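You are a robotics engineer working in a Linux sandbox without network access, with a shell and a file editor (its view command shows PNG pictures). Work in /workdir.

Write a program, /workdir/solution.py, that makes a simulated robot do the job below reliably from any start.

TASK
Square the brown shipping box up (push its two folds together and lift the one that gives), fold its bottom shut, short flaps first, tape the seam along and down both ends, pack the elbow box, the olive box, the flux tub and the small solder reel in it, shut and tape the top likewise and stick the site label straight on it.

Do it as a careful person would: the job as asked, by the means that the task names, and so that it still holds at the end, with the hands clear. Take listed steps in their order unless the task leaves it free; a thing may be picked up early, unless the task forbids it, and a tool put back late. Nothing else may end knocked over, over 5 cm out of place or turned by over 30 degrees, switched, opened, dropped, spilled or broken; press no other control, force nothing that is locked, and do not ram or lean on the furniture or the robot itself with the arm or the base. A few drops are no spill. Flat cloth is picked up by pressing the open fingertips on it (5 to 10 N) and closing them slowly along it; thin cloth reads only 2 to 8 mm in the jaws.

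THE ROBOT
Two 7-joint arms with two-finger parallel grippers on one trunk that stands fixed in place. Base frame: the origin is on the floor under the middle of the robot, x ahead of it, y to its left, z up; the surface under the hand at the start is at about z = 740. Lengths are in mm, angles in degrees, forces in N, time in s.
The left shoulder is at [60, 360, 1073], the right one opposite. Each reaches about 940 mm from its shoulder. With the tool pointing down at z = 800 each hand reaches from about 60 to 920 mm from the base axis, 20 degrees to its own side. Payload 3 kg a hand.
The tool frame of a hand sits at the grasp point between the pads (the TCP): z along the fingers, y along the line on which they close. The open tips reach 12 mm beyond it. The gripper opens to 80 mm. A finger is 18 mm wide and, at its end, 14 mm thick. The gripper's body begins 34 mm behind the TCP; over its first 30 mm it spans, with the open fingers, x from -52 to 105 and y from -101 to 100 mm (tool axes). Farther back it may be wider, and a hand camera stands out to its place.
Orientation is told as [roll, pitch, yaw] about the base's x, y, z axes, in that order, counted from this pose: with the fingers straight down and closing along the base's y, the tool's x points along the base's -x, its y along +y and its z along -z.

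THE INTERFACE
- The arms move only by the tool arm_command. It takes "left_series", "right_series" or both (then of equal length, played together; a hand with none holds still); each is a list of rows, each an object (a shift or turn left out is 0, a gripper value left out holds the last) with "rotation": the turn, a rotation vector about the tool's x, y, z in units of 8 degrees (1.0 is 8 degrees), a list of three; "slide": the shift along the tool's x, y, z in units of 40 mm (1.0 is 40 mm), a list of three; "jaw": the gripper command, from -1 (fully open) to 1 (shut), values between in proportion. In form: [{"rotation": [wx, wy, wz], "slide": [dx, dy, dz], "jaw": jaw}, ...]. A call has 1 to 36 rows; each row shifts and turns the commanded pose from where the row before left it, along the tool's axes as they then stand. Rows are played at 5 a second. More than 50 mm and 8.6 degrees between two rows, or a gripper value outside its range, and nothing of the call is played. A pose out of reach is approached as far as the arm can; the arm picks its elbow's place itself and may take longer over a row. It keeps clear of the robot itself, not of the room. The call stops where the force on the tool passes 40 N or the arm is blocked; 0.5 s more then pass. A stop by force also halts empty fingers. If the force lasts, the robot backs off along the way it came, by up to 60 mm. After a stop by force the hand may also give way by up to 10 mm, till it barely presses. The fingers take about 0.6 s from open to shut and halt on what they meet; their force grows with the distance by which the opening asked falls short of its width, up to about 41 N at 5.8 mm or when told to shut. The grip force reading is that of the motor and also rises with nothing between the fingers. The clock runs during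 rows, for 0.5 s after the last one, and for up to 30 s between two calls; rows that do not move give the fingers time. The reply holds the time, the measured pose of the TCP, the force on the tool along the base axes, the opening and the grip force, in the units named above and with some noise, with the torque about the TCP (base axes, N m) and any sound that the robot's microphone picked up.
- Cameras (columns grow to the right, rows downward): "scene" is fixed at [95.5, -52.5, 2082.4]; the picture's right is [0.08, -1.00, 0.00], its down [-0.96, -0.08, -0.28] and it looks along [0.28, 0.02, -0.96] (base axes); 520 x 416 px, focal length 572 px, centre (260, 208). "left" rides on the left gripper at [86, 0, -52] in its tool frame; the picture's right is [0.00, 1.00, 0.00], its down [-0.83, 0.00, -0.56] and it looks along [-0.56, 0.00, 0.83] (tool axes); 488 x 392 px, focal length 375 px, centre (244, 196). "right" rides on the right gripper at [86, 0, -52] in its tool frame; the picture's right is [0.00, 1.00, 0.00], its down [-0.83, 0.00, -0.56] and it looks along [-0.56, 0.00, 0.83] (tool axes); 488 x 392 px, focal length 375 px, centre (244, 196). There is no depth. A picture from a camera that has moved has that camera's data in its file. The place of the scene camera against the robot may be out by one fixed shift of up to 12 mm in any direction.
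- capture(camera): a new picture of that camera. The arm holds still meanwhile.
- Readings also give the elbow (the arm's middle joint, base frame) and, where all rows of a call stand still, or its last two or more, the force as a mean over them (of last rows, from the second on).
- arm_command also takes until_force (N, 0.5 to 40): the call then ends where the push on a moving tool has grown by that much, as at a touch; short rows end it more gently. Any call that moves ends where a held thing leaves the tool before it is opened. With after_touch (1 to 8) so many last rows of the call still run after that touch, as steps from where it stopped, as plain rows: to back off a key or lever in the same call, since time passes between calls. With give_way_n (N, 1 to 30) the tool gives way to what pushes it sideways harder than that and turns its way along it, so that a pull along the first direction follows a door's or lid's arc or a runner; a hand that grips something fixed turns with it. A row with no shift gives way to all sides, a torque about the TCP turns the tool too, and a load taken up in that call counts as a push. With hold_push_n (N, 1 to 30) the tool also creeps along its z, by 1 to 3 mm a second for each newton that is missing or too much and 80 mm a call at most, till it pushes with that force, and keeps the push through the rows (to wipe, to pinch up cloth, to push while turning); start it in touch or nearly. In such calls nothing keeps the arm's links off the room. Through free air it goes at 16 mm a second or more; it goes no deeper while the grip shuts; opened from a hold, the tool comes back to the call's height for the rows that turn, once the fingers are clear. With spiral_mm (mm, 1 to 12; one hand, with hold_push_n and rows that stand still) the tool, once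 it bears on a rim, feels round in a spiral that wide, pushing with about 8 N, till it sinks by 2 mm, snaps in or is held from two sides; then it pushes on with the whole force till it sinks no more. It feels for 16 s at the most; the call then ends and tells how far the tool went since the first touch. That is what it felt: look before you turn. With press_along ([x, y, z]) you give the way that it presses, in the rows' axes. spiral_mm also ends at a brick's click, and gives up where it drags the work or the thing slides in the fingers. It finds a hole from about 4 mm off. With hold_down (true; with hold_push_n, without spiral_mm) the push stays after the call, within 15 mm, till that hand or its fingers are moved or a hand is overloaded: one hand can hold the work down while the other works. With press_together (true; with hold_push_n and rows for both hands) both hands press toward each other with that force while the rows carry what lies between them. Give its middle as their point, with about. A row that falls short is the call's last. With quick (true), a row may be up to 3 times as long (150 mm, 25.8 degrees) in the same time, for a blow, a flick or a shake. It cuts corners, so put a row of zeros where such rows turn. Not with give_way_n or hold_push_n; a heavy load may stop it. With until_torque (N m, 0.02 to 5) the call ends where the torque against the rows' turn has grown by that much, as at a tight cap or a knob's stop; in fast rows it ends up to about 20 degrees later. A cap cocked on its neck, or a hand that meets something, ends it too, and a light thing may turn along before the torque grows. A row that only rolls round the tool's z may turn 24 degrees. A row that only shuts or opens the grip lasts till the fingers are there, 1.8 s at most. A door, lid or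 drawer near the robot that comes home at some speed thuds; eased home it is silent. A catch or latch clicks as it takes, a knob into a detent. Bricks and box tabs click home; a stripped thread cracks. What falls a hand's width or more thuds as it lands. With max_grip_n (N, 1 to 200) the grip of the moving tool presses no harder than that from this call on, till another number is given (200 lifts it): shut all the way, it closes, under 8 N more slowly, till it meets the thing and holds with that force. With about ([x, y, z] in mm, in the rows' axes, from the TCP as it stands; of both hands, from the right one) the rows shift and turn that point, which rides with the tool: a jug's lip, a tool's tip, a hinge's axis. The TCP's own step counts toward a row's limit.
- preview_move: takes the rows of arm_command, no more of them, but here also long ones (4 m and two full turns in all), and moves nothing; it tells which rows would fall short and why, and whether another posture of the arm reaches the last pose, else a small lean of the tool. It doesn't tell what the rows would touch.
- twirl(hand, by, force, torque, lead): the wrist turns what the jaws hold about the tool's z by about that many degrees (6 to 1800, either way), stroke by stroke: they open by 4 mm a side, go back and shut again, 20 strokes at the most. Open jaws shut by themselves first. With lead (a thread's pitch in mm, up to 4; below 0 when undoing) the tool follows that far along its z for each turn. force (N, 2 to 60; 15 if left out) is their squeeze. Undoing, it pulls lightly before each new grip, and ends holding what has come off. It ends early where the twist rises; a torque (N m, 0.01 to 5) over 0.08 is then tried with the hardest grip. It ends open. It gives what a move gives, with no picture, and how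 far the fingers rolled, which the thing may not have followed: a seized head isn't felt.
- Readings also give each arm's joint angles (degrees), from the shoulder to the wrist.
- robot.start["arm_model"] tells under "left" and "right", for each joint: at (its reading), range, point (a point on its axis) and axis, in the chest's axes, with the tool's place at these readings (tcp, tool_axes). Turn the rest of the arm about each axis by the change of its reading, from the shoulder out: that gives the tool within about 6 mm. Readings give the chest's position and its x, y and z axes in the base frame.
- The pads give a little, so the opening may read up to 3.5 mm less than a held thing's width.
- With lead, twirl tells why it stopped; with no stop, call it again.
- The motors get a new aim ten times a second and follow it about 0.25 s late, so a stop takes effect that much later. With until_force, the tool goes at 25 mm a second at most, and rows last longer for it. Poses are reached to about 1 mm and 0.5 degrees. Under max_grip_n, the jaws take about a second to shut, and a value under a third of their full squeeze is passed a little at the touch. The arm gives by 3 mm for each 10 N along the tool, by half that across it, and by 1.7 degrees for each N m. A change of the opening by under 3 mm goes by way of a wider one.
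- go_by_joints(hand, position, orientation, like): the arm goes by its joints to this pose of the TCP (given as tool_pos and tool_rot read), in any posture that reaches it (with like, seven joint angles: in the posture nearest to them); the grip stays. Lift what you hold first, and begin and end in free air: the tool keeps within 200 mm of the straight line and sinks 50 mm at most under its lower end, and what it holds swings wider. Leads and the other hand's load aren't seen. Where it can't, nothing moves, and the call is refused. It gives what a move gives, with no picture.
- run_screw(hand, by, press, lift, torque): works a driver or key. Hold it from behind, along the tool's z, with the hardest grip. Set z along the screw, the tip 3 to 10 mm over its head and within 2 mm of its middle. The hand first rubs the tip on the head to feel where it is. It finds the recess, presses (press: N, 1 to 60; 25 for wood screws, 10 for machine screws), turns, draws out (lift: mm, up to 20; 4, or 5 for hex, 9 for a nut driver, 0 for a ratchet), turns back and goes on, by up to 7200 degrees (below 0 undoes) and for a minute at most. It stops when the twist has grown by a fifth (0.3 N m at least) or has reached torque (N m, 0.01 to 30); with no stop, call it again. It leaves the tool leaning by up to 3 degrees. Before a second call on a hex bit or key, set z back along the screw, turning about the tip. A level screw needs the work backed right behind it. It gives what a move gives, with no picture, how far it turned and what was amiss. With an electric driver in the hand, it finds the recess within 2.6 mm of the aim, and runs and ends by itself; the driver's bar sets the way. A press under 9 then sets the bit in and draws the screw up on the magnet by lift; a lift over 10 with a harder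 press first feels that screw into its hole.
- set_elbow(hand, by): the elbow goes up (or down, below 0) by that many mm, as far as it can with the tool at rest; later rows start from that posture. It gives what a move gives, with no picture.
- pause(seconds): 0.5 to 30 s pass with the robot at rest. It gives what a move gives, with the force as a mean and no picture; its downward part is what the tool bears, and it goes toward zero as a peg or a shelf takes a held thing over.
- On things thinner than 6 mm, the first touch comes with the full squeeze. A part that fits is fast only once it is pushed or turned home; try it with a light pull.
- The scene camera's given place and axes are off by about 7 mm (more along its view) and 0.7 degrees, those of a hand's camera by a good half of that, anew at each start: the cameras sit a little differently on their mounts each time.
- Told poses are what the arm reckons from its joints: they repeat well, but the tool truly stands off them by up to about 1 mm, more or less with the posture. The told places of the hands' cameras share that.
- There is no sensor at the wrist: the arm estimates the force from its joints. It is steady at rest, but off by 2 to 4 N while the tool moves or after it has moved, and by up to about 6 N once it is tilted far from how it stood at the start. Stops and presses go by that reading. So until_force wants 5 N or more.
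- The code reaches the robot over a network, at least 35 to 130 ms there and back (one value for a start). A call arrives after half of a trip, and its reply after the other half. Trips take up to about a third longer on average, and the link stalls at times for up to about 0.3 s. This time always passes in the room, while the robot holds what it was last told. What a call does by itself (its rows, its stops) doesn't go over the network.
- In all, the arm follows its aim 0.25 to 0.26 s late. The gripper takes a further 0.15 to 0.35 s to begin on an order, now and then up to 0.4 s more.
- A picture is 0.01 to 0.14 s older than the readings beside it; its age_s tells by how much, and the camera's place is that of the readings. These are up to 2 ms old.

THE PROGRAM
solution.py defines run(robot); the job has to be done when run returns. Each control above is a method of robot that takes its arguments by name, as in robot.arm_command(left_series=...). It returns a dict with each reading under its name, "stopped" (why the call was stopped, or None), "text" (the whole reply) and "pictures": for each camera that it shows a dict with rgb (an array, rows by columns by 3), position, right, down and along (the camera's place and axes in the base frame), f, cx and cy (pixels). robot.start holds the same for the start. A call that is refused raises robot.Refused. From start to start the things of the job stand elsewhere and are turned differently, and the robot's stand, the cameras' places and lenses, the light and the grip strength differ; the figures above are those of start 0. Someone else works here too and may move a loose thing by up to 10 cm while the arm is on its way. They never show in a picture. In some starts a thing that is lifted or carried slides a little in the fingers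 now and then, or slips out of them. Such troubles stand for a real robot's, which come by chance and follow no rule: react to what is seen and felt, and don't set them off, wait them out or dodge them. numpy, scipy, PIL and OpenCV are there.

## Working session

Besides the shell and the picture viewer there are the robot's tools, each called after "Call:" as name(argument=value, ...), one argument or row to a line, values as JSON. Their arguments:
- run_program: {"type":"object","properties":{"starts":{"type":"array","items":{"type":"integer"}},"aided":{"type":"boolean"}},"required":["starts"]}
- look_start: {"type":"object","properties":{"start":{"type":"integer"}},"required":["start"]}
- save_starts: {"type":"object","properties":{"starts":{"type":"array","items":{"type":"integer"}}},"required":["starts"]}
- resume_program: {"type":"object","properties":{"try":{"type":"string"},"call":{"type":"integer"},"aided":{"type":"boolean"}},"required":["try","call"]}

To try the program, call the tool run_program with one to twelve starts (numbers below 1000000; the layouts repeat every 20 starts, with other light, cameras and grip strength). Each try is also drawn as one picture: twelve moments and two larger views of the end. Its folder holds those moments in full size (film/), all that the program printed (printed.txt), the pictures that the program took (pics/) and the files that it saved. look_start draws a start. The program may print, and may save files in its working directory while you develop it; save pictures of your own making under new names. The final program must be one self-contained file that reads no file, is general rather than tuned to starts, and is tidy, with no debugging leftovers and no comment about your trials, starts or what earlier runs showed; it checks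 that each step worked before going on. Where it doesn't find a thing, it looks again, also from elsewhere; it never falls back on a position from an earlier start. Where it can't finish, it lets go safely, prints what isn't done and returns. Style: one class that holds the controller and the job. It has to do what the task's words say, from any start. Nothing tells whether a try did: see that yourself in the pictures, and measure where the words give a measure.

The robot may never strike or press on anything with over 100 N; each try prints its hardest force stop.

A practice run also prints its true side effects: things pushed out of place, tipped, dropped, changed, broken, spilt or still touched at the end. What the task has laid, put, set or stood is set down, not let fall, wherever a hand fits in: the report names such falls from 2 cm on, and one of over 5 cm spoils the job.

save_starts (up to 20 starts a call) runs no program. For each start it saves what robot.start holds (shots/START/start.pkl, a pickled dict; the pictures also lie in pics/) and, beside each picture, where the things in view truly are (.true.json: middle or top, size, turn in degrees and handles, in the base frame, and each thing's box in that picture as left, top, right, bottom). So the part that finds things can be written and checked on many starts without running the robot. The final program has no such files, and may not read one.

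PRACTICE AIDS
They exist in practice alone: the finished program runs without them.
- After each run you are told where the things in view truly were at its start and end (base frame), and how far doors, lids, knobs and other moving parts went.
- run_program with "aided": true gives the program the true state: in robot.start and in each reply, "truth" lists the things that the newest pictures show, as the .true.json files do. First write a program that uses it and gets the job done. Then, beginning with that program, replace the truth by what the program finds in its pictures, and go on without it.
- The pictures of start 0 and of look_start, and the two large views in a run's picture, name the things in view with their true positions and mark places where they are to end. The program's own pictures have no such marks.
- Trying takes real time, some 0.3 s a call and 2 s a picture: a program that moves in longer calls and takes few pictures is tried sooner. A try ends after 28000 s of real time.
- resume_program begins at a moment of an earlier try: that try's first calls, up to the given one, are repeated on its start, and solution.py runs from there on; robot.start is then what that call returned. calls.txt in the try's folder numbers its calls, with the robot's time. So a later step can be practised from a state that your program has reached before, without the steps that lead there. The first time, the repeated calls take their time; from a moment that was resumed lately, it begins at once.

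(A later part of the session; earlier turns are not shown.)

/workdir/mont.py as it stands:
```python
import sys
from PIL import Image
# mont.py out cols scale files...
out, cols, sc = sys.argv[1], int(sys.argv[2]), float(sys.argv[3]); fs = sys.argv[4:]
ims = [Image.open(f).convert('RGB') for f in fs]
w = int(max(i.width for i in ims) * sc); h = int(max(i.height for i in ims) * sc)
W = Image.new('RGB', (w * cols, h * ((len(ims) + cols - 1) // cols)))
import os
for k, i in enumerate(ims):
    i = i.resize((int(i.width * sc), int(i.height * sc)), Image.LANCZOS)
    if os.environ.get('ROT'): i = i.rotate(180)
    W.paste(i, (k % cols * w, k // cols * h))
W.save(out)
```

```bash
cd /workdir; sed -n '/== 4/,/== 5/p' runs/123_start168/log.txt | cut -c1-175 | sed 's/  */ /g' | head -60
```

```text
== 4 tape its bottom (call 83)
[85] found box [ 494.2 -159.6 -3.8] 0
[87] found tape gun [ 478.4 -533.1 335.8] 0
[88 swing:1640] swing right [-30. -21. 7. 131. 2. 85. -2.] [ 56. -74. -66. 144. -61. 90. -132.]
[90 still_there:1657] still match 0.76 gain 0.08 [ 2.5 -2.5 -0.7]
[96 take_gun:1086] STOP stopped in row 10 (right hand): touch [ 449.9 299.3 1152.5] [ 537.6 -579.4 1019. ]
[98 sight_gun:1650] gun reach 266.4 [-28.4 32.5 262.9] grip 43.2
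[101 swing:1640] swing left [-50. -45. 108. 108. -6. 59. -83.] [ 94. 22. -26. 106. -40. 69. -61.]
[103 run_tape:1278] roller [-161.1 40. ] [-162.3 39.4 0.7] 21.8 [ 0.7 0.5 -4. ] [ 0. 0.1 -0.2] 
[106 sight_gun:1650] gun reach None [-24.8 32.5 258.7] grip 42.5
[106 sight_seam:1652] seam [0. 0. 0.] true None [ 494.2 -159.6 -3.8]
[107 start_tape:1225] roller [-146.1 -45. 3. ] [-144.9 -44.7 -0.9] 21.8 [ 0.3 0.3 -3.2] [ 0.1 2.3 28.9] 
[108 start_tape:1230] roller [-128.1 -45. 3. ] [-131.4 -44.9 -0.3] 21.8 [ 1. 4.1 -3.8] [ 0.1 1.3 30.2] 
[109 bear_on_wall:1671] wall (-45.0, 6) [-137.7 -46. ] pry 0.0 [ 0.4 4.7 -3.8] 
[110 bear_on_wall:1671] wall (-45.0, 6) [-138.2 -45.8] pry 0.8 [-0.8 5.9 -3.9] 
[111 bear_on_wall:1671] wall (-45.0, 6) [-134.3 -44.2] pry 0.8 [ 0.8 6.3 -3.6] 
[112 bear_on_wall:1671] wall (-45.0, 6) [-135.8 -45.2] pry 2.2 [ 0.5 5.5 -3.3] 
[113 bear_on_wall:1671] wall (-45.0, 6) [-132.9 -44.6] pry 2.8 [ 1.3 6.5 -2.8] 
[114 bear_on_wall:1671] wall (-45.0, 6) [-132.7 -45.5] pry 4.2 [ 0.8 7.4 -3.4] 
[115 bear_on_wall:1671] wall (-45.0, 6) [-133.4 -44.8] pry 5.6 [ 1.4 7.4 -3.9] 
[116 bear_on_wall:1671] wall (-45.0, 6) [-130.5 -44.5] pry 6.1 [ 0.7 8. -3.6] 
[117 bear_on_wall:1671] wall (-45.0, 6) [-133.5 -44.8] pry 8.1 [ 0.4 7.1 -2.7] 
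[118 bear_on_wall:1671] wall (-45.0, 6) [-132.5 -44.5] pry 8.9 [ 0.1 8.9 -3.6] 
[119 bear_on_wall:1671] wall (-45.0, 6) [-131. -45.4] pry 10.0 [ 0.1 7.9 -2.5] 
[120 bear_on_wall:1671] wall (-45.0, 6) [-134.5 -44.1] pry 12.2 [ 0.6 7.8 -3.7] 
[121 bear_on_wall:1671] wall (-45.0, 6) [-133.7 -44.2] pry 13.3 [ 0.6 6. -3.4] 
[122 bear_on_wall:1671] wall (-45.0, 6) [-135.4 -44.2] pry 14.7 [ 0.1 7.8 -3.2] 
[123 bear_on_wall:1671] wall (-45.0, 6) [-136.7 -44.3] pry 16.1 [ 1.5 6.1 -4. ] 
[124 bear_on_wall:1671] wall (-45.0, 6) [-138. -44.5] pry 17.5 [ 0.5 8. -3.9] 
[125 bear_on_wall:1671] wall (-45.0, 6) [-141.1 -44.6] pry 19.4 [ 0.6 7.1 -4.2] 
TROUBLE [125] the tape does not stick tape_bottom:1339 tape:1332 run_tape:1282 start_tape:1233
[132 put_gun_back:1124] STOP stopped in row 5 (right hand): touch [ 384.2 -157.3 992.8] [ 536.1 -576.5 1012.3]
[139 swing:1640] swing left [ 59. -41. -40. 135. -26. 79. 32.] [ 4. -30. 4. 137. 2. 73. 6.]
[141 swing:1640] swing right [ 22. -32. -34. 132. -18. 76. -4.] [ -8. -26. -10. 133. -5. 73. -16.]
[145] found box [ 374.2 -121.4 -7.4] 0
[147] found tape gun [ 492.8 -540.2 336.3] 0
[148 swing:1640] swing right [-11. -21. -10. 130. -3. 85. 3.] [ 44. -47. -63. 144. -44. 70. -146.]
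[150 still_there:1657] still match 0.75 gain 0.08 [ 3. -2.4 -0.7]
[156 take_gun:1086] STOP stopped in row 10 (right hand): touch [ 449.8 300.3 1150.6] [ 552.6 -585.2 1018.4]
[158 sight_gun:1650] gun reach 265.8 [-29.8 32.5 262.1] grip 42.2
[161 swing:1640] swing left [ 37. 10. 47. 121. -52. 81. -45.] [115. 8. -35. 123. -42. 73. -52.]
[163 run_tape:1278] roller [-161.1 40. ] [-161.1 39.6 0.7] 21.8 [-0.5 -0.9 -2.7] [-0.5 -0.1 -0.7] 
[166 sight_gun:1650] gun reach None [-27.3 32.5 257.3] grip 42.7
[166 sight_seam:1652] seam [-3.9 0.5 0.5] true None [ 370.3 -120.9 -6.9]
[167 start_tape:1225] roller [-146.1 -45. 3. ] [-145.3 -44.2 -0.2] 21.8 [ 0. 0.6 -2.3] [ 0.3 4.9 23.7] 
[168 start_tape:1230] roller [-128.1 -45. 3. ] [-135.3 -45.2 0.8] 21.8 [ 0.2 5.2 -3.9] [ 0.9 5.1 24.2] 
[169 bear_on_wall:1671] wall (-45.0, 6) [-144.8 -45.6] pry 0.8 [ 0.5 5. -5.3] rip
[170 bear_on_wall:1671] wall (-28, 5) [-140.2 -28.6] pry 0.8 [ 1.1 5.4 -5.1] rip
[171 bear_on_wall:1671] wall (-6, 4) [-139.2 -5.4] pry 1.4 [ 1.1 5.1 -5.5] rip
[172 start_tape:1241] roller [-132.1 30. ] [-130.4 30.4 0. ] 21.8 [ 0.1 0.2 -5. ] [ 0.1 3.8 24.5] 
[173 start_tape:1243] roller [-106.1 24. ] [-104.3 24.2 0.8] 21.8 [-0.3 0.7 -3.6] [ 0.3 3.5 23.3] 
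[174 start_tape:1245] roller [-106.1 21. ] [-104.9 21.1 0.3] 21.8 [ 0.4 0.5 -2.9] [ 0.3 3.5 23.2] 
[175 start_tape:1245] roller [-106.1 18. ] [-104.7 20.2 0. ] 21.8 [0.4 0.2 1.1] [ 0.8 3.2 22.5] rip
[176 start_tape:1245] roller [-106.1 15. ] [-105.3 19.9 0.4] 21.8 [0.8 0.7 7.1] [ 0.8 2.9 22.8] 
[178 tape_seam:1254] roller [ 60. 7. -15.] [55.1 12.9 1.7] 21.8 [0.9 2.5 8.9] [-0.5 -0.5 -0.6] rip, rip, rip, rip
[179 tape_seam:1256] roller [115.2 6. -18. ] [108.5 12.7 0.5] 21.8 [0.9 3.5 8.5] [ 0.5 0.9 -0.7] rip, rip
[182 end_tape:1261] roller [142.1 11. -18. ] [142.8 11. 0. ] 21.8 [ 0.7 2.7 -4. ] [-1. 3.4 8. ] 
[183 end_tape:1262] roller [146.1 2. -82. ] [145.9 0.8 1.5] 22.1 [ 1.3 3.1 -1.6] [-1. 2.7 10.2] rip
[184 bear_on_wall:1671] wall (-12, 2) [147.9 -12.6] pry 0.8 [ 0.9 1.9 -1.7] 
[185 bear_on_wall:1671] wall (-28, 3) [144.3 -27.1] pry 0.8 [ 1. 2.3 -2.1] 
```

```bash
cd /workdir; sed -n '/== 2/,/== 4/p' runs/123_start168/log.txt | cut -c1-175 | sed 's/  */ /g' | grep -v swing; R=runs/123_start168; ls $R/pics/*.png | sed 's/.*\///' | tr '\n' ' '; ls $R/film | tr '\n' ' '; sed -n '104,106p;125,132p' $R/calls.txt | tr '\n' ';'
```

```text
== 2 turn its bottom up (call 50)
[52] found box [ 489.4 -214. 0.3] 0
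[66] found box [ 490.8 -158.6 0.1] 0
== 3 fold its bottom shut (call 66)
[68] found box [ 490.7 -158.9 0.3] 0
[83] found box [ 494.1 -158.7 -3.5] 0
== 4 tape its bottom (call 83)
000_left.png 000_right.png 000_scene.png 002_left.png 003_right.png 006_left.png 007_right.png 010_right.png 012_right.png 015_right.png 019_left.png 021_left.png 024_left.png 028_right.png 031_right.png 042_right.png 045_right.png 048_right.png 067_right.png 070_right.png 088_right.png 090_right.png 109_right.png 112_right.png 114_right.png 117_right.png 127_right.png 136_right.png 177_right.png 179_right.png 181_right.png 185_right.png 194_right.png 203_right.png 242_right.png 246_left.png 248_right.png 251_right.png 254_right.png 274_right.png 293_right.png 312_right.png 00_0s.png 01_28s.png 02_53s.png 03_95s.png 04_128s.png 05_159s.png 06_210s.png 07_266s.png 08_338s.png 09_464s.png 10_580s.png 11_689s.png 104 272.1 s arm_command;105 274.3 s arm_command;106 274.4 s capture;125 294.1 s arm_command;126 297.7 s arm_command;127 299.6 s arm_command;128 301.0 s arm_command;129 303.2 s arm_command;130 307.0 s arm_command;131 309.4 s arm_command;132 311.1 s arm_command;
```

```bash
cd /workdir; R=runs/123_start168; python3 mont.py v/a.png 3 1 $R/pics/112_right.png $R/pics/136_right.png $R/pics/203_right.png $R/film/07_266s.png $R/film/08_338s.png $R/pics/177_right.png
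```

```text
(no output)
```

View /workdir/v/a.png

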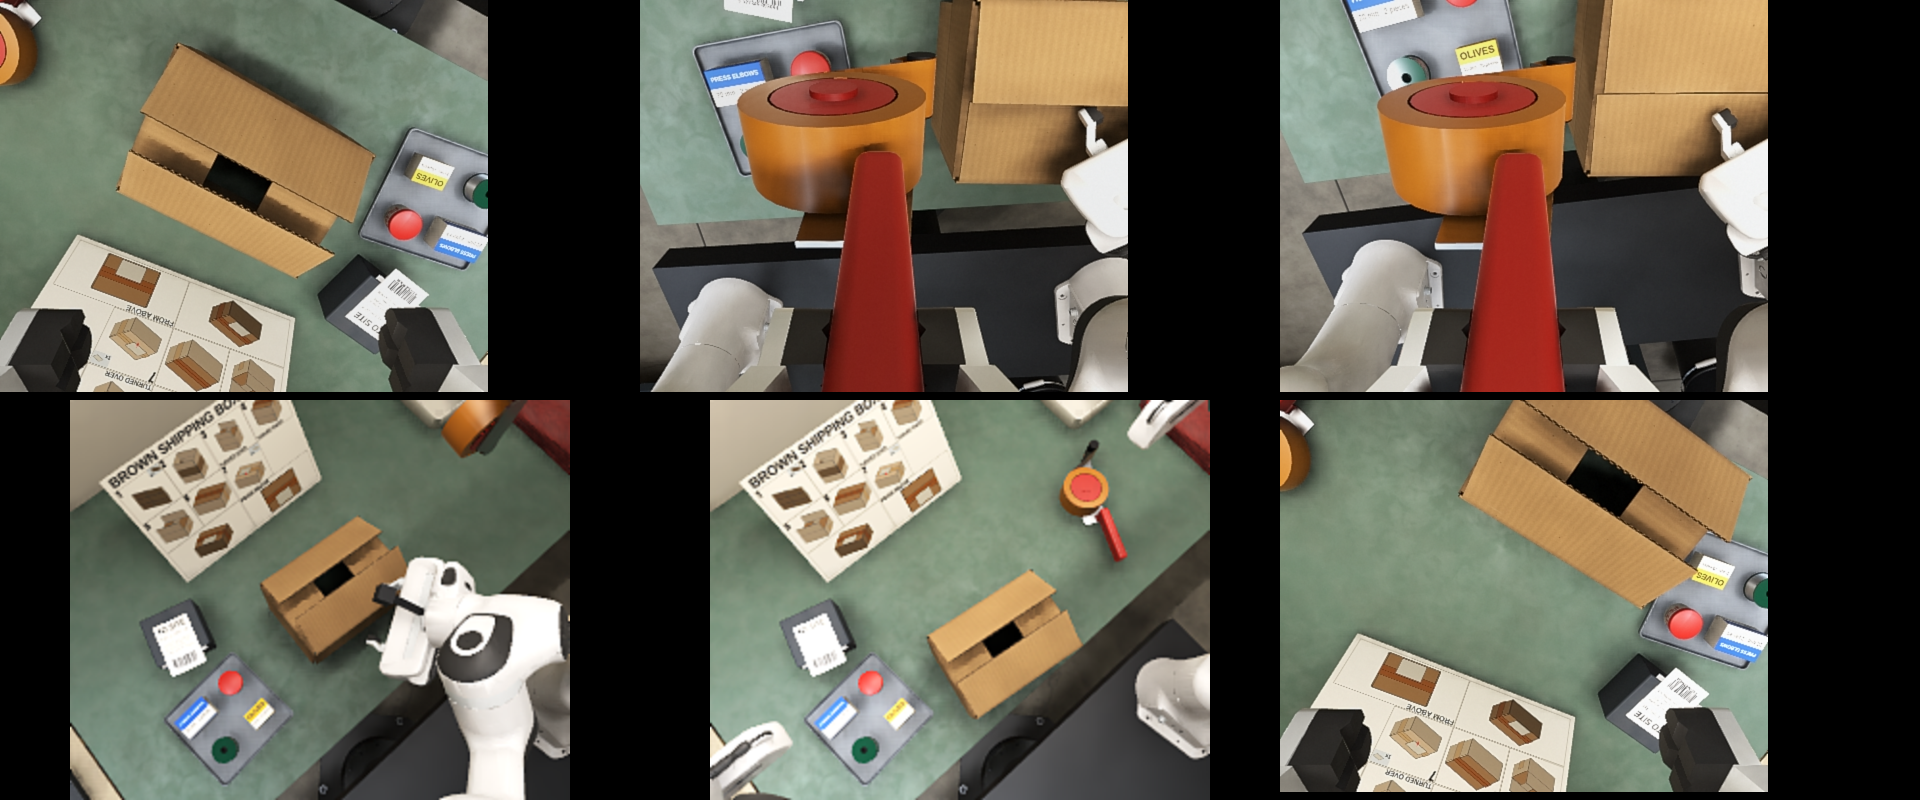

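```bash
cd /workdir; grep -l "does not stick" runs/1[0-2]*/log.txt; for r in 123_start173 109_start151; do echo "-- $r"; grep -B26 -m1 "does not stick" runs/$r/log.txt | grep -v swing | cut -c1-150 | sed 's/  */ /g; s/bear_on_wall:[0-9]*//' | awk 'NR<12 || NR%3==0'; grep -A40 -m1 "does not stick" runs/$r/log.txt | grep -E "found box|seam \[|rip" | head -4| cut -c1-150; done
```

```text
runs/100_start111/log.txt
runs/100_start128/log.txt
runs/100_start133/log.txt
runs/102_start128/log.txt
runs/109_start151/log.txt
runs/123_start168/log.txt
runs/123_start173/log.txt
-- 123_start173
[132 still_there:1657] still match 0.73 gain 0.11 [ 3.6 -2.4 0.1]
[138 take_gun:1086] STOP stopped in row 9 (right hand): touch [ 450.6 299.9 1149.9] [ 599.5 -557.1 1019.9]
[140 sight_gun:1650] gun reach 267.3 [-23.5 32.5 264.5] grip 35.0
[145 run_tape:1278] roller [-161.1 40. ] [-159.7 40. 0.4] 21.9 [-0.2 0.2 -4.5] [-1.9 4.6 1.1] 
[148 sight_gun:1650] gun reach None [-20.7 32.5 258.2] grip 35.4
[148 sight_seam:1652] seam [-11. 1. 0.] true None [ 482.3 -156.2 -5. ]
[149 start_tape:1225] roller [-146.1 -45. 3. ] [-147.7 -45.4 -0.8] 21.9 [ 0.9 1.1 -3.2] [-1. 4.5 17.4] 
[150 start_tape:1230] roller [-128.1 -45. 3. ] [-134.9 -46.7 -2.3] 21.9 [ 0.5 2.6 -4.4] [-1.7 5. 17.7] 
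[151 ] wall (-45.0, 6) [-140.7 -44.6] pry 0.0 [ 0.3 2.8 -4.5] 
[152 ] wall (-45.0, 6) [-140. -45.5] pry 0.8 [ 1. 4.3 -3.6] 
[153 ] wall (-45.0, 6) [-138.8 -44.6] pry 1.7 [ 1.6 5.2 -4.7] 
[154 ] wall (-45.0, 6) [-136.6 -45.6] pry 2.5 [ 0.2 5.7 -4.6] 
[157 ] wall (-45.0, 6) [-134.8 -44.9] pry 5.8 [ 0.9 5. -4.4] 
[160 ] wall (-45.0, 6) [-135.8 -44.5] pry 10.0 [ 1.8 6.1 -4.1] 
[163 ] wall (-45.0, 6) [-135. -44.2] pry 13.3 [-0.2 5.9 -5. ] 
[166 ] wall (-45.0, 6) [-141.7 -44.4] pry 18.3 [ 1.5 7.6 -3.5] 
[184] found box [ 492.5 -156.3   -5.4] 0
[197 sight_gun:1650] gun reach 265.5 [-25.2  32.5 262.4] grip 35.2
[205 sight_gun:1650] gun reach None [-22.9  32.5 257.6] grip 35.3
[205 sight_seam:1652] seam [-9.   0.8  0. ] true None [ 483.6 -155.4   -5.4]
-- 109_start151
[89 still_there:1437] still match 0.70 gain 0.11 [ 5.1 -0.5 0. ]
[95 take_gun:925] STOP stopped in row 9 (right hand): touch [ 450.4 299.2 1150.3] [ 595. -525.9 1021.2]
[97 sight_gun:1430] gun reach 268.6 [-22.1 32.5 266. ] grip 41.8
[102 run_tape:1117] roller [-161.1 40. ] [-160.4 40.5 3.3] 21.8 [-1.1 -0.4 -3. ] [ 1.5 -0.2 -1.6] 
[105 sight_gun:1430] gun reach None [-18.9 32.5 259.9] grip 42.2
[105 sight_seam:1432] seam [-8.5 0.7 0. ] true None [ 481.6 -157. -5. ]
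[106 start_tape:1064] roller [-146.1 -45. 3. ] [-147.1 -45.3 -1.7] 21.8 [ 0.5 0.1 -4.3] [ 2.8 2. 15.8] 
[107 start_tape:1069] roller [-128.1 -45. 3. ] [-135.9 -46.1 -1.7] 21.8 [ 0.1 3.3 -4. ] [ 1.8 2.5 15.4] 
[108 ] wall (-45.0, 6) [-141.7 -45.2] pry 0.0 [-0.6 4.9 -4.6] 
[109 ] wall (-45.0, 6) [-142.2 -45.1] pry 0.8 [ 0.3 5.8 -4. ] 
[110 ] wall (-45.0, 6) [-140.1 -45.3] pry 1.7 [ 0.2 6.9 -3.2] 
[111 ] wall (-45.0, 6) [-138.1 -44.6] pry 2.2 [-0.4 6.5 -3.5] 
[114 ] wall (-45.0, 6) [-137.4 -44.7] pry 5.8 [-0.9 5.3 -2.7] 
[117 ] wall (-45.0, 6) [-134.8 -44.7] pry 8.9 [ 0.4 5.5 -2.5] 
[120 ] wall (-45.0, 6) [-136.5 -44.2] pry 13.1 [ 1. 5.4 -2.8] 
[123 ] wall (-45.0, 6) [-138.8 -44.1] pry 16.7 [-0.2 7.4 -3.4] 
[142] found box [ 489.4 -157.5   -5.8] 0
[155 sight_gun:1430] gun reach 268.9 [-18.9  32.5 266.7] grip 42.0
[163 sight_gun:1430] gun reach None [-16.1  32.5 262.5] grip 41.2
[163 sight_seam:1432] seam [-9.   0.9 -0.5] true None [ 480.4 -156.6   -6.3]
```

```bash
cd /workdir && ls && wc -l dev/p*.py && cat b.sh && ls runs | tail -5
```

```text
__pycache__
b.sh
crop.py
dev
dev_ctx10
dev_ctx12
dev_ctx13a
dev_ctx14a
dev_ctx14b
dev_ctx9
mk.sh
mont.py
pics
runs
shots
solution.py
start0
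t.sh
v
  720 dev/p1.py
  208 dev/p2.py
  424 dev/p3.py
  150 dev/p4.py
   58 dev/p5.py
   47 dev/p9.py
 1607 total
#!/bin/bash
# ./b.sh final | ./b.sh [LAST] [run_dir_prefix stage]   (V=1 for forces)
cd /workdir; cat dev/p[1-9].py > solution.py
[ "$1" = final ] && exit
S=None
if [ -n "$2" ]; then f=runs/$2/state$3.pkl; S="'$(base64 -w0 $f)'"; python3 -c "import pickle;print('$f call',pickle.load(open('$f','rb'))[1])"; fi
{ echo "LAST=${1:-99}; VERBOSE=${V:-0}; STATE=$S"; cat dev/harness.py; [ -n "$X" ] && cat $X; } >> solution.py
python3 -m py_compile solution.py
123_start170
123_start171
123_start172
123_start173
123_start174
```

```bash
cd /workdir && cat dev/p3.py
```

```text
    # ---------------------------------------------------------------- taping

    def on_gun_handle(self, tipped, lift=0, reach=GUN_REACH):
        """The right hand on the handle of the gun, which is tipped up on its roller by an angle.

        The hand starts upright and leans to meet the gun, with which it is in line from GUN_IN_LINE on.
        Its camera then faces the side of the roll that is open.
        """
        axes = turned(UP, self.gun[2])
        nose = resting(vec(GUN_ROLLER[0] + ROLLER_RADIUS, GUN_GRIP[1], 0), self.gun_rest) * (1, 1, 0)
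        grip = nose + turned((0, 1, 0), tipped) @ vec(-reach - ROLLER_RADIUS, 0, GUN_LEVEL - TABLE)
        lean = np.interp(tipped, (0, GUN_IN_LINE, 90), (0, 90 - GUN_IN_LINE, 0))
        return (vec(self.gun[0], self.gun[1], TABLE + lift) + axes @ grip,
                axes @ turned((0, 1, 0), -lean) @ turned(UP, 180 - self.gun_rest[0]) @ FINGERS_DOWN)

    def on_resting_gun(self, place, along=-65, flip=0, lift=0):
        """The upright right hand on the handle of the gun as it rests, with its camera towards the end or flipped."""
        axes = turned(UP, place[2])
        spot = resting(vec(along, GUN_GRIP[1], 0), self.gun_rest)
        return vec(place[0], place[1], lift) + axes @ spot, axes @ turned(UP, flip) @ FINGERS_DOWN

    def on_gun_roll(self, place, flip, lift=0, tilt=0):
        """The right hand across the roll of the gun, which stands on edge and is tilted onto its plate by an angle."""
        axes, side = turned(UP, place[2]), np.sign(self.gun_rest[0])
        core, lean = resting(vec(*GUN_CORE[:2], 0), self.gun_rest), turned((0, 1, 0), -self.gun_rest[1] - 8)
        edge, turn = vec(core[0], side * 27, TABLE), turned((1, 0, 0), -side * tilt)
        return (vec(place[0], place[1], lift) + axes @ (edge + turn @ (core + lean @ UP * 40 - edge)),
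                axes @ turn @ lean @ turned(UP, flip) @ FINGERS_DOWN)

    def wrist_flips(self, turn=0):
        """The ways round in which the right hand can take the resting gun and turn it by an angle."""
        yaws = {flip: wrap(self.gun[2] + flip - 30) + 30 for flip in (0, 180)}
        return [flip for flip, yaw in yaws.items() if -110 < min(yaw, yaw + turn) and max(yaw, yaw + turn) < 161]

    def holds_gun(self):
        return 17 < self.opening('right') < 38

    def grip_gun(self, squeeze, width=21):
        self.grip('right', 0, squeeze)
        if not -4 < self.opening('right') - width < 6:
            self.grip('right', min(width + 40, 80))
            raise Trouble('the tape gun was missed')

    def carry_gun(self, goal, along=-65, flip=0):
        """Moves the resting gun to another place, just clear of the table, and turns it there."""
        def above(place, lift, ahead=0):
            position, axes = self.on_resting_gun(place, along + ahead, flip, lift)
            return position, lean @ axes

        lean = self.outward_lean('right', self.on_resting_gun(self.gun, along)[0], 300)
        flat = self.gun_rest in (FACE_UP, FACE_DOWN)
        self.travel(right=above(self.gun, 110 - 40 * flat, 50), height=1000, gap=60)
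        self.move(right=[above(self.gun, 80 - 40 * flat), above(self.gun, 0)], step=10)
        self.grip_gun(200, 21 if flat else 30)
        places = (self.gun, np.append(goal[:2], self.gun[2]), goal)
        self.move(right=[above(place, 4) for place in places] + [above(goal, 0)], step=10, turn=4)
        self.gun = goal
        self.grip('right', 60)
        self.move(right=[above(goal, 80 - 40 * flat), above(goal, 110 - 40 * flat, 50)], step=25)

    def tip_gun_up(self):
        """Lifts the end of the handle in a loose grip till the gun is in line with the fingers, and grips it hard."""
        self.move(right=[self.on_gun_handle(0)], step=20)
        self.grip_gun(15)
        self.move(right=[self.on_gun_handle(angle) for angle in np.linspace(0, GUN_IN_LINE, 15)], pressing=True)
        self.grip('right', 0)
        self.roller_in_tool, self.release = vec(0, 0, GUN_REACH), self.put_gun_back

    def lay_gun_flat(self, height):
        """Takes the gun that stands on edge by its roll, and tilts it onto its plate at its berth."""
        flip = self.wrist_flips()[0]
        goal = self.gun_berth + np.sign(self.gun_rest[0]) * 60 * box_frame(self.gun, 0)[1]
        goal[2] = self.gun[2]
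        self.travel(right=self.on_gun_roll(self.gun, flip, 70), gap=80)
        self.move(right=[self.on_gun_roll(self.gun, flip)], step=6, until_force=10)
        self.grip_gun(200, 53)
        self.move(right=[self.on_gun_roll(self.gun, flip, 40)], step=15)
        self.travel(right=self.on_gun_roll(goal, flip, 40), height=height)
        self.move(right=[self.on_gun_roll(goal, flip, 2, tilt) for tilt in range(0, 51, 10)], step=10, turn=4)
        self.gun = self.gun_berth
        self.grip('right', 80)
        self.withdraw(5, right=-self.aim['right'][1][:, 2] * 50)
        self.withdraw(right=UP * 80)

    def drag_gun(self, shift, turn=0):
        """Shifts and turns the resting gun by that part of its handle at which the hand has most room."""
        roll = resting(GUN_ROLL, self.gun_rest)
        obstacles = [self.box_obstacle(), (outline(roll, self.gun), roll[:, 2].max() - 10)]

        def room(grip):
            return min(self.clearance(self.on_resting_gun(self.gun, *grip), 60, obstacles), 12)

        grips = [(along, flip) for along in (-65, -95, -125) for flip in self.wrist_flips(turn)]
        self.carry_gun(self.gun + np.append(shift, turn), *max(grips, key=room))

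    def recover_gun(self):
        """Finds the gun and, if it has fallen, brings it back to its berth and lays it face up."""
        for _ in range(8):
            self.find_gun()
            way_back, turn = (self.gun_berth - self.gun)[:2], wrap(self.gun_berth[2] - self.gun[2])
            astray = np.linalg.norm(way_back) > 120 or abs(turn) > 35
            if self.gun_rest == FACE_UP and not astray:
                return
            flat, side = self.gun_rest in (FACE_UP, FACE_DOWN), np.sign(self.gun[1] - self.box[1])
            past_box = self.gun[1] < self.box[1] - HALF_U - 40
            poses = [self.on_gun_handle(angle) for angle in (0, 20, 40)] if flat else [self.on_gun_roll(self.gun, 0)]
            cramped = min(self.clearance(pose, 60, [self.box_obstacle()]) for pose in poses) < 10
            if flat and astray and past_box:
                self.drag_gun(way_back, np.clip(turn, -90, 90))
            elif cramped or (flat and astray and side < 0):
                self.drag_gun((0, side * 80))
            elif flat:
                self.travel(right=self.on_gun_handle(0, 70), gap=60)
                self.tip_gun_up()
                self.put_gun_back(1100 if past_box else 1300)
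            else:
                self.lay_gun_flat(900 if past_box else 1100)
        raise Trouble('the tape gun could not be laid straight')

    def gun_lies_well(self, place, margin=0):
        """Whether a place for the gun suits the arm that picks it up and leaves room for the work on the box."""
        grip = outline(np.array([GUN_GRIP]), place)[0]
        return (math.dist(grip, SHOULDER['right']) > NEAREST_GRIP + margin and -35 < place[2] < 12
                and all(depth_in(self.elbow_room, point) < -margin for point in outline(GUN_BODY, place)))

    def ready_gun(self):
        """Finds the gun and, unless it lies well, carries it to the nearest free place that does."""
        self.recover_gun()
        if self.gun_lies_well(self.gun):
            return
        covered = outline(GUN_BODY, self.gun)

        def cost(place):
            points = [(x, y, TABLE) for x, y in outline(GUN_BODY, place) if depth_in(covered, (x, y)) < -30]
            table = self.sample(self.view['colours']['table'], np.reshape(points, (-1, 3)))
            return math.hypot(*(place - self.gun_home)[:2] * (2, 1)) + 40 * np.sum(table < 0)

        places = [vec(self.gun_home[0] + dx, self.gun_home[1] + dy, np.clip(self.gun_home[2], -25, 5))
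                  for dx in (-20, 0, 20, 40) for dy in range(0, -200, -10)]
        places = [place for place in places if self.gun_lies_well(place, 10)]
        if not places:
            raise Trouble('there is no room for the tape gun')
        self.carry_gun(min(places, key=cost))
        self.find_gun()

    def take_gun(self):
        """Picks the gun up, so that it hangs in line with the fingers, and measures it."""
        self.ready_gun()
        self.gun_berth = self.gun
        self.reach('right', self.on_gun_handle(0, 260, GUN_REACH - 70), ELBOW_WIDE)
        self.move(right=[self.on_gun_handle(0, 70, GUN_REACH - 70)], gap=60)
        if not self.still_there('right', LYING_GUN, self.gun):
            raise Trouble('the tape gun has been moved')
        self.tip_gun_up()
        upright = shifted(self.on_gun_handle(90), -110 * box_frame(self.gun, 0)[2])
        self.move(right=[self.on_gun_handle(GUN_IN_LINE, 15), shifted(upright, UP * 12)], step=25)
        if self.attempt(right=[shifted(upright, -UP * 20)], step=2, until_force=6):
            raise Trouble('the tape gun did not touch the table')
        reach = self.pose('right')[0][2] - TABLE - ROLLER_RADIUS
        self.move(right=[shifted(upright, UP * 60)], step=20)
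        self.sight_gun(reach)

    def sight_gun(self, reach=None):
        """Measures by the red core of its roll how the gun sits in the fingers.

        The first time, its reach from the fingers to the roller's axis has to be given.
        """
        view = self.look('right')
        position, axes = self.pose('right')
        self.handle_width = self.opening('right')
        mask = cv2.morphologyEx((view['colours']['red'] > 0).astype(np.uint8), cv2.MORPH_CLOSE, np.ones((3, 3)))
        for border in cv2.findContours(mask, cv2.RETR_EXTERNAL, cv2.CHAIN_APPROX_NONE)[0]:
            left, top, width, height = cv2.boundingRect(border)
            if 95 < width < 190 and 20 < height < 110 and 60 < left < 190 and top > 0:
                break
        else:
            raise Trouble('the tape gun sits askew in the fingers')
        middle, size, _ = cv2.fitEllipse(border)
        eye = (view['position'] - position) @ axes
        ray = view['axes'] @ np.append(middle - view['middle'], view['focal']) @ axes / max(size)
        core_to_roller = vec(*GUN_ROLLER) - GUN_CORE
        if reach is not None:
            self.core_size = (reach - core_to_roller[0] - eye[2]) / ray[2]
        core = eye + ray * self.core_size
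        core[1] = GUN_GRIP[1] - GUN_CORE[1]
        self.gun_in_tool = turned((0, 1, 0), math.degrees(math.atan2(core[0] - GUN_CORE[2], core[2]))) @ GUN_HANGING
        self.roller_in_tool = core + self.gun_in_tool @ core_to_roller

    def put_gun_back(self, height=1100):
        """Stands the gun on its roller at its berth and lays it down in a loose grip."""
        if not self.holds_gun():
            return
        self.gun, self.gun_rest, reach = self.gun_berth, FACE_UP, self.roller_in_tool[2]
        self.travel(right=self.on_gun_handle(GUN_IN_LINE, 25, reach), height=height)
        self.attempt(right=[self.on_gun_handle(GUN_IN_LINE, -3, reach)], step=4, until_force=6)
        self.grip('right', 0, 15)
        self.move(right=[self.on_gun_handle(angle, 0, reach) for angle in np.linspace(GUN_IN_LINE - 3, 0, 18)])
        self.grip('right', 60)
        self.release = None
        self.move(right=[self.on_gun_handle(0, 70, reach - 70)], step=25)

    def on_roller(self, top, along, height, lean=0, across=0):
        """The right hand that puts the axis of the gun's roller at a place by the box's top."""
        middle, u, v = box_frame(self.box, top)
        nose, back = u * sind(lean) - UP * cosd(lean), -u * cosd(lean) - UP * sind(lean)
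        axes = np.column_stack([nose, back, np.cross(nose, back)]) @ self.gun_in_tool.T
        return touching(middle + u * along + UP * height + v * across, axes, self.roller_in_tool)

    def on_seam(self, top, height, back=0):
        """The open left hand with a finger on each long flap, leaning away from where the tape starts."""
        middle, u, v = box_frame(self.box, top + height)
        along = (u * cosd(125) + v * sind(125)) * sind(47) - UP * cosd(47)
        return touching(middle + u * (40 - back / 3) - v * back, tool_axes(along, UP), (-9, 0, 12))

    def on_left_end(self, top, height):
        """The open left hand on the top at its left end, a finger on each side of the tape."""
        middle, u, _ = box_frame(self.box, top + height)
        return touching(middle - u * 85, tool_axes(u * sind(30) - UP * cosd(30), -u), (9, 0, 12))

    def roll(self, top, *places, **options):
        self.move(right=[self.on_roller(top, *place) for place in places], **options)

    def roller_lift(self):
        """How far the arm has given way upwards at the roller."""
        (position, axes), (aim, aimed_axes) = self.pose('right'), self.aim['right']
        return (position - aim + (axes - aimed_axes) @ self.roller_in_tool)[2]

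    def prised(self):
        """The angle by which the gun has tilted in the fingers, as told by how far it has prised them open."""
        return max(self.opening('right') - self.handle_width, 0) / GAP_PER_DEGREE

    def roller_place(self, top, side):
        """Where the roller truly is, along the seam and in height, while it bears on the wall at one side."""
        middle, u, v = box_frame(self.box, top)
        position, axes = self.pose('right')
        tilt = abs(side) * PADS_GIVE + self.prised()
        roller = position + turned(v, -side * tilt) @ axes @ self.roller_in_tool - middle
        return roller @ u, roller[2]

    def bear_on_wall(self, top, side, height, push):
        """Goes to a height on an end wall while pushing so much deeper.

        The fingers cannot hold much against the gun's long lever. On the left wall the hand leans to make up
        for what they yield; on the right wall the gun lies level, and a weak grip jabs it so that its mass helps.
        """
        middle, u, v = box_frame(self.box, top)
        along, now = self.roller_place(top, side)
        position, axes = self.aim['right']
        nose, roller = axes @ self.gun_in_tool[:, 0], middle + u * along + UP * now
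        lean = END_LEAN if side > 0 else max(3, self.prised() - 6)
        turn = turned(v, math.degrees(math.atan2(nose @ u, -nose[2])) - lean)
        goal = roller + turn @ (position - roller) + UP * (height - now) - side * push * u, turn @ axes
        if side > 0 and (self.readings['right_finger_force'] < WEAK_GRIP or self.prised() > 2):
            self.move(right=[shifted(goal, u * out) for out in (18, 18, 18, -6, 0)], pressing=True)
        else:
            self.move(right=[goal], step=4, pressing=True)

    def stick_on_wall(self, top, side, height, push, rips):
        """Pushes the roller deeper step by step, till the tape has been heard more than so many times."""
        unloaded = self.force('right')
        self.bear_on_wall(top, side, height, push)
        while (self.rips <= rips and self.prised() < MOST_PRISED and abs(self.force('right') - unloaded)[1] < 9
               and side * self.roller_place(top, side)[0] > ROLLER_ON_WALL - 15):
            self.bear_on_wall(top, side, height, push)

    def jab_left_wall(self, top, height):
        """Strikes the roller on the left wall till the tape is heard; each blow lets the gun slide down a little."""
        rips = self.rips
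        for _ in range(3):
            self.roll(top, *((depth - ROLLER_ON_WALL, height, 3) for depth in (-11, -11, -11, 38, 8)),
                      step=100, pressing=True, quick=True)
            self.roller_in_tool[2] += JAB_SLIDE
            if self.rips > rips:
                break

    def sight_seam(self, top):
        """Corrects the place of the box by its seam, which shows as a dark line in one picture with the gun."""
        self.sight_gun()
        middle, u, v = box_frame(self.box, top - 1)
        pivot = middle - u * 66

        def darkness(line):
            across, turn = line
            points = pivot + v * across + np.outer(np.arange(-45, 46, 3), turned(UP, turn) @ u)
            on, *beside = (self.sample(self.view['brightness'], points + v * aside) for aside in (0, -3, 3))
            return np.clip(np.min(beside, 0) - on, -0.3, 0.3).mean()

        lines = [(across, turn) for across in np.arange(-24, 24, 0.5) for turn in np.arange(-6, 6, 0.5)]
        across, turn = max(lines, key=darkness)
        if darkness((across, turn)) > 0.03:
            self.box = np.append((pivot + v * across + turned(UP, turn) @ u * 66)[:2], self.box[2] + turn)

    def start_tape(self, top):
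        """Presses the tape on the left wall and rolls it up onto the top, while the left hand holds the flaps shut."""
        wall, rips = -ROLLER_ON_WALL, self.rips
        self.roll(top, (wall - 15, 0, 3), (wall - 10, -TAIL, 3), step=25)
        feeble = self.readings['right_finger_force'] < FEEBLE_GRIP
        if feeble:
            self.jab_left_wall(top, -TAIL)
        else:
            self.roll(top, (wall + 8, -TAIL, 3), step=4, pressing=True)
            self.stick_on_wall(top, -1, -TAIL, 6, rips)
        if self.rips == rips:
            raise Trouble('the tape does not stick')
        if feeble:
            self.roll(top, (wall + 8, -10, 3), step=8, pressing=True)
            self.jab_left_wall(top, -10)
        else:
            self.bear_on_wall(top, -1, -28, 5)
            self.stick_on_wall(top, -1, -6, 4, self.rips)
        wall = max(wall, self.roller_place(top, -1)[0])
        self.roll(top, (wall + 4, -5), (wall + 4, 30), step=8, pressing=True)
        landing = wall + 30 + GUN_REACH * sind(self.prised())
        self.roll(top, (landing, 30), (landing, 24), step=8, pressing=True)
        for height in range(21, 0, -3):
            self.roll(top, (landing, height), step=3, pressing=True)
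            if self.roller_lift() > 3:
                break
        else:
            raise Trouble('the tape gun did not get onto the top')
        self.roller_in_tool[2] += self.roller_place(top, 0)[1] - ROLLER_RADIUS - 0.5

    def tape_seam(self, top):
        """Rolls along the seam with the handle about above the roller, so that the push does not tilt the gun."""
        self.roll(top, (-60, 8, -5), (0, 7.5, -10), (60, 7, -15), step=10, pressing=True)
        behind = 60 - self.roller_place(top, -1)[0]
        self.roll(top, (102 + behind, 6, -18), step=10, pressing=True)

    def end_tape(self, top):
        """Rolls the tape over the right edge and down the wall, and cuts it by raising the gun's handle."""
        wall = ROLLER_ON_WALL
        self.roll(top, (HALF_U + 6, 7, -18), (wall + 6, 11, -18), step=4, pressing=True)
        self.roll(top, (wall + 10, 10, -40), (wall + 10, 2, END_LEAN), step=10, turn=4)
        self.bear_on_wall(top, 1, -12, 2)
        self.stick_on_wall(top, 1, -28, 3, self.rips)
        self.stick_on_wall(top, 1, -TAIL - 2, 2, self.rips)
        wall = self.roller_place(top, 1)[0]
        self.roll(top, (wall - 8, -TAIL, -41), step=6, turn=3, pressing=True)
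        self.roll(top, (wall + 65, -TAIL, -37), step=10, pressing=True)

    def run_tape(self, top):
        """Rolls the tape up the left wall, along the seam and down the right wall, and cuts it there."""
        ready = self.on_roller(top, 350, 110, 0, 25)
        self.move(right=[(np.append((self.pose('right')[0][:2] + ready[0][:2]) / 2, 1230), self.aim['right'][1]), ready])
        self.travel(left=self.on_seam(top, 70, 110), height=top + 130, gap=80)
        self.swing('left', self.on_seam(top, 70, 110), like=ELBOW_BACK)
        self.move([self.on_seam(top, 45, 110)])
        self.release = lambda: self.break_off_taping(top)
        self.roll(top, (220, 85, -20, 25), (-ROLLER_ON_WALL - 25, 85, -20, 25), (-ROLLER_ON_WALL - 25, 40))
        self.move([self.on_seam(top, 70, 60), self.on_seam(top, 70)], step=30)
        self.move([self.on_seam(top, 20), self.on_seam(top, -8)], step=10)
        self.sight_seam(top)
        self.start_tape(top)
        self.move([self.on_seam(top, 25), self.on_seam(top, 25, 110)], step=20)
        self.tape_seam(top)
        self.move([self.on_seam(top, 60, 150), shifted(self.on_left_end(top, 60), vec(-100, 60, 0)),
                   self.on_left_end(top, 30), self.on_left_end(top, 10)])
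        self.move([self.on_left_end(top, -5.5)], step=2)
        self.end_tape(top)
        self.roll(top, (ROLLER_ON_WALL + 120, 20, -20))
        self.release = self.put_gun_back
        self.move([self.on_left_end(top, 40)], step=20)
        self.go_home('left')

    def break_off_taping(self, top):
        """Takes the gun off the box while that is still held, then the left hand, and puts the gun back."""
        side = np.sign(self.roller_place(top, 0)[0])
        _, u, v = box_frame(self.box, top)
        if self.roller_place(top, 0)[1] < 5:
            self.withdraw(8, right=u * side * (30 + GUN_REACH * sind(self.prised()) * (side < 0)))
        self.withdraw(right=UP * max(40 - self.roller_place(top, 0)[1], 0))
        if self.pose('left')[0][2] < top + 50:
            self.withdraw(left=UP * (top + 80 - self.pose('left')[0][2]))
            self.withdraw(left=-v * 110 - u * 40)
        along = self.roller_place(top, 0)[0]
        self.attempt(right=[self.on_roller(top, min(along, 220), 95, -20, 25), self.on_roller(top, 220, 95, -20, 25),
                            self.on_roller(top, 300, 95, -10)])
        self.release = self.put_gun_back
        self.put_gun_back()

    def tape_holds(self, top):
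        """Looks from both ends whether the tape runs along the whole seam and down both walls."""
        middle, u, v = box_frame(self.box, top)
        seam = [middle + u * along for along in range(-105, 106, 15)]
        along_seam, down_walls = [], []
        self.go_home('right')
        for hand, side in zip(HANDS, (-1, 1)):
            axes = tool_axes(-UP * cosd(12) - side * u * sind(12), side * u)
            self.travel(**{hand: touching(middle + side * u * 300 + UP * 200, axes, CAMERA_IN_TOOL)}, gap=80)
            view = self.look(hand)
            points = np.array(seam + [middle + side * u * HALF_U - UP * depth for depth in (12, 22, 32)])
            on, *beside = (self.sample(view['warmth'], points + v * across) for across in (0, -55, 55))
            taped = on - np.mean(beside, 0) > 0.25
            along_seam.append(taped[:len(seam)])
            down_walls.append(taped[len(seam):])
        self.go_home()
        return np.any(along_seam, 0).all() and np.all(down_walls)

    def tape(self, top, folded, shut):
        if self.find_box(folded, shut) and self.tape_holds(top):
            return
        self.take_gun()
        self.run_tape(top)
        self.put_gun_back()
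        self.expect_box(shut, folded)
        if not self.tape_holds(top):
            raise Trouble('the tape does not run the whole way')

    def tape_bottom(self):
        self.tape(TOP_INVERTED, carton(2, (88, 52), (0, 0)), carton(2, (90, 90), (0, 0)))
        self.recover_gun()
        self.go_home()

    def tape_top(self):
        self.tape(TOP_UPRIGHT, carton(0, (90, 90), (88, 52)), carton(0, (90, 90), (90, 90)))

    def return_gun(self):
        """Brings the gun back to its own place, if it had to be moved to be picked up."""
        self.recover_gun()
        if math.dist(self.gun[:2], self.gun_home[:2]) > 28 or abs(wrap(self.gun[2] - self.gun_home[2])) > 15:
            self.carry_gun(self.gun_home)
            self.find_gun()
        self.go_home()
```

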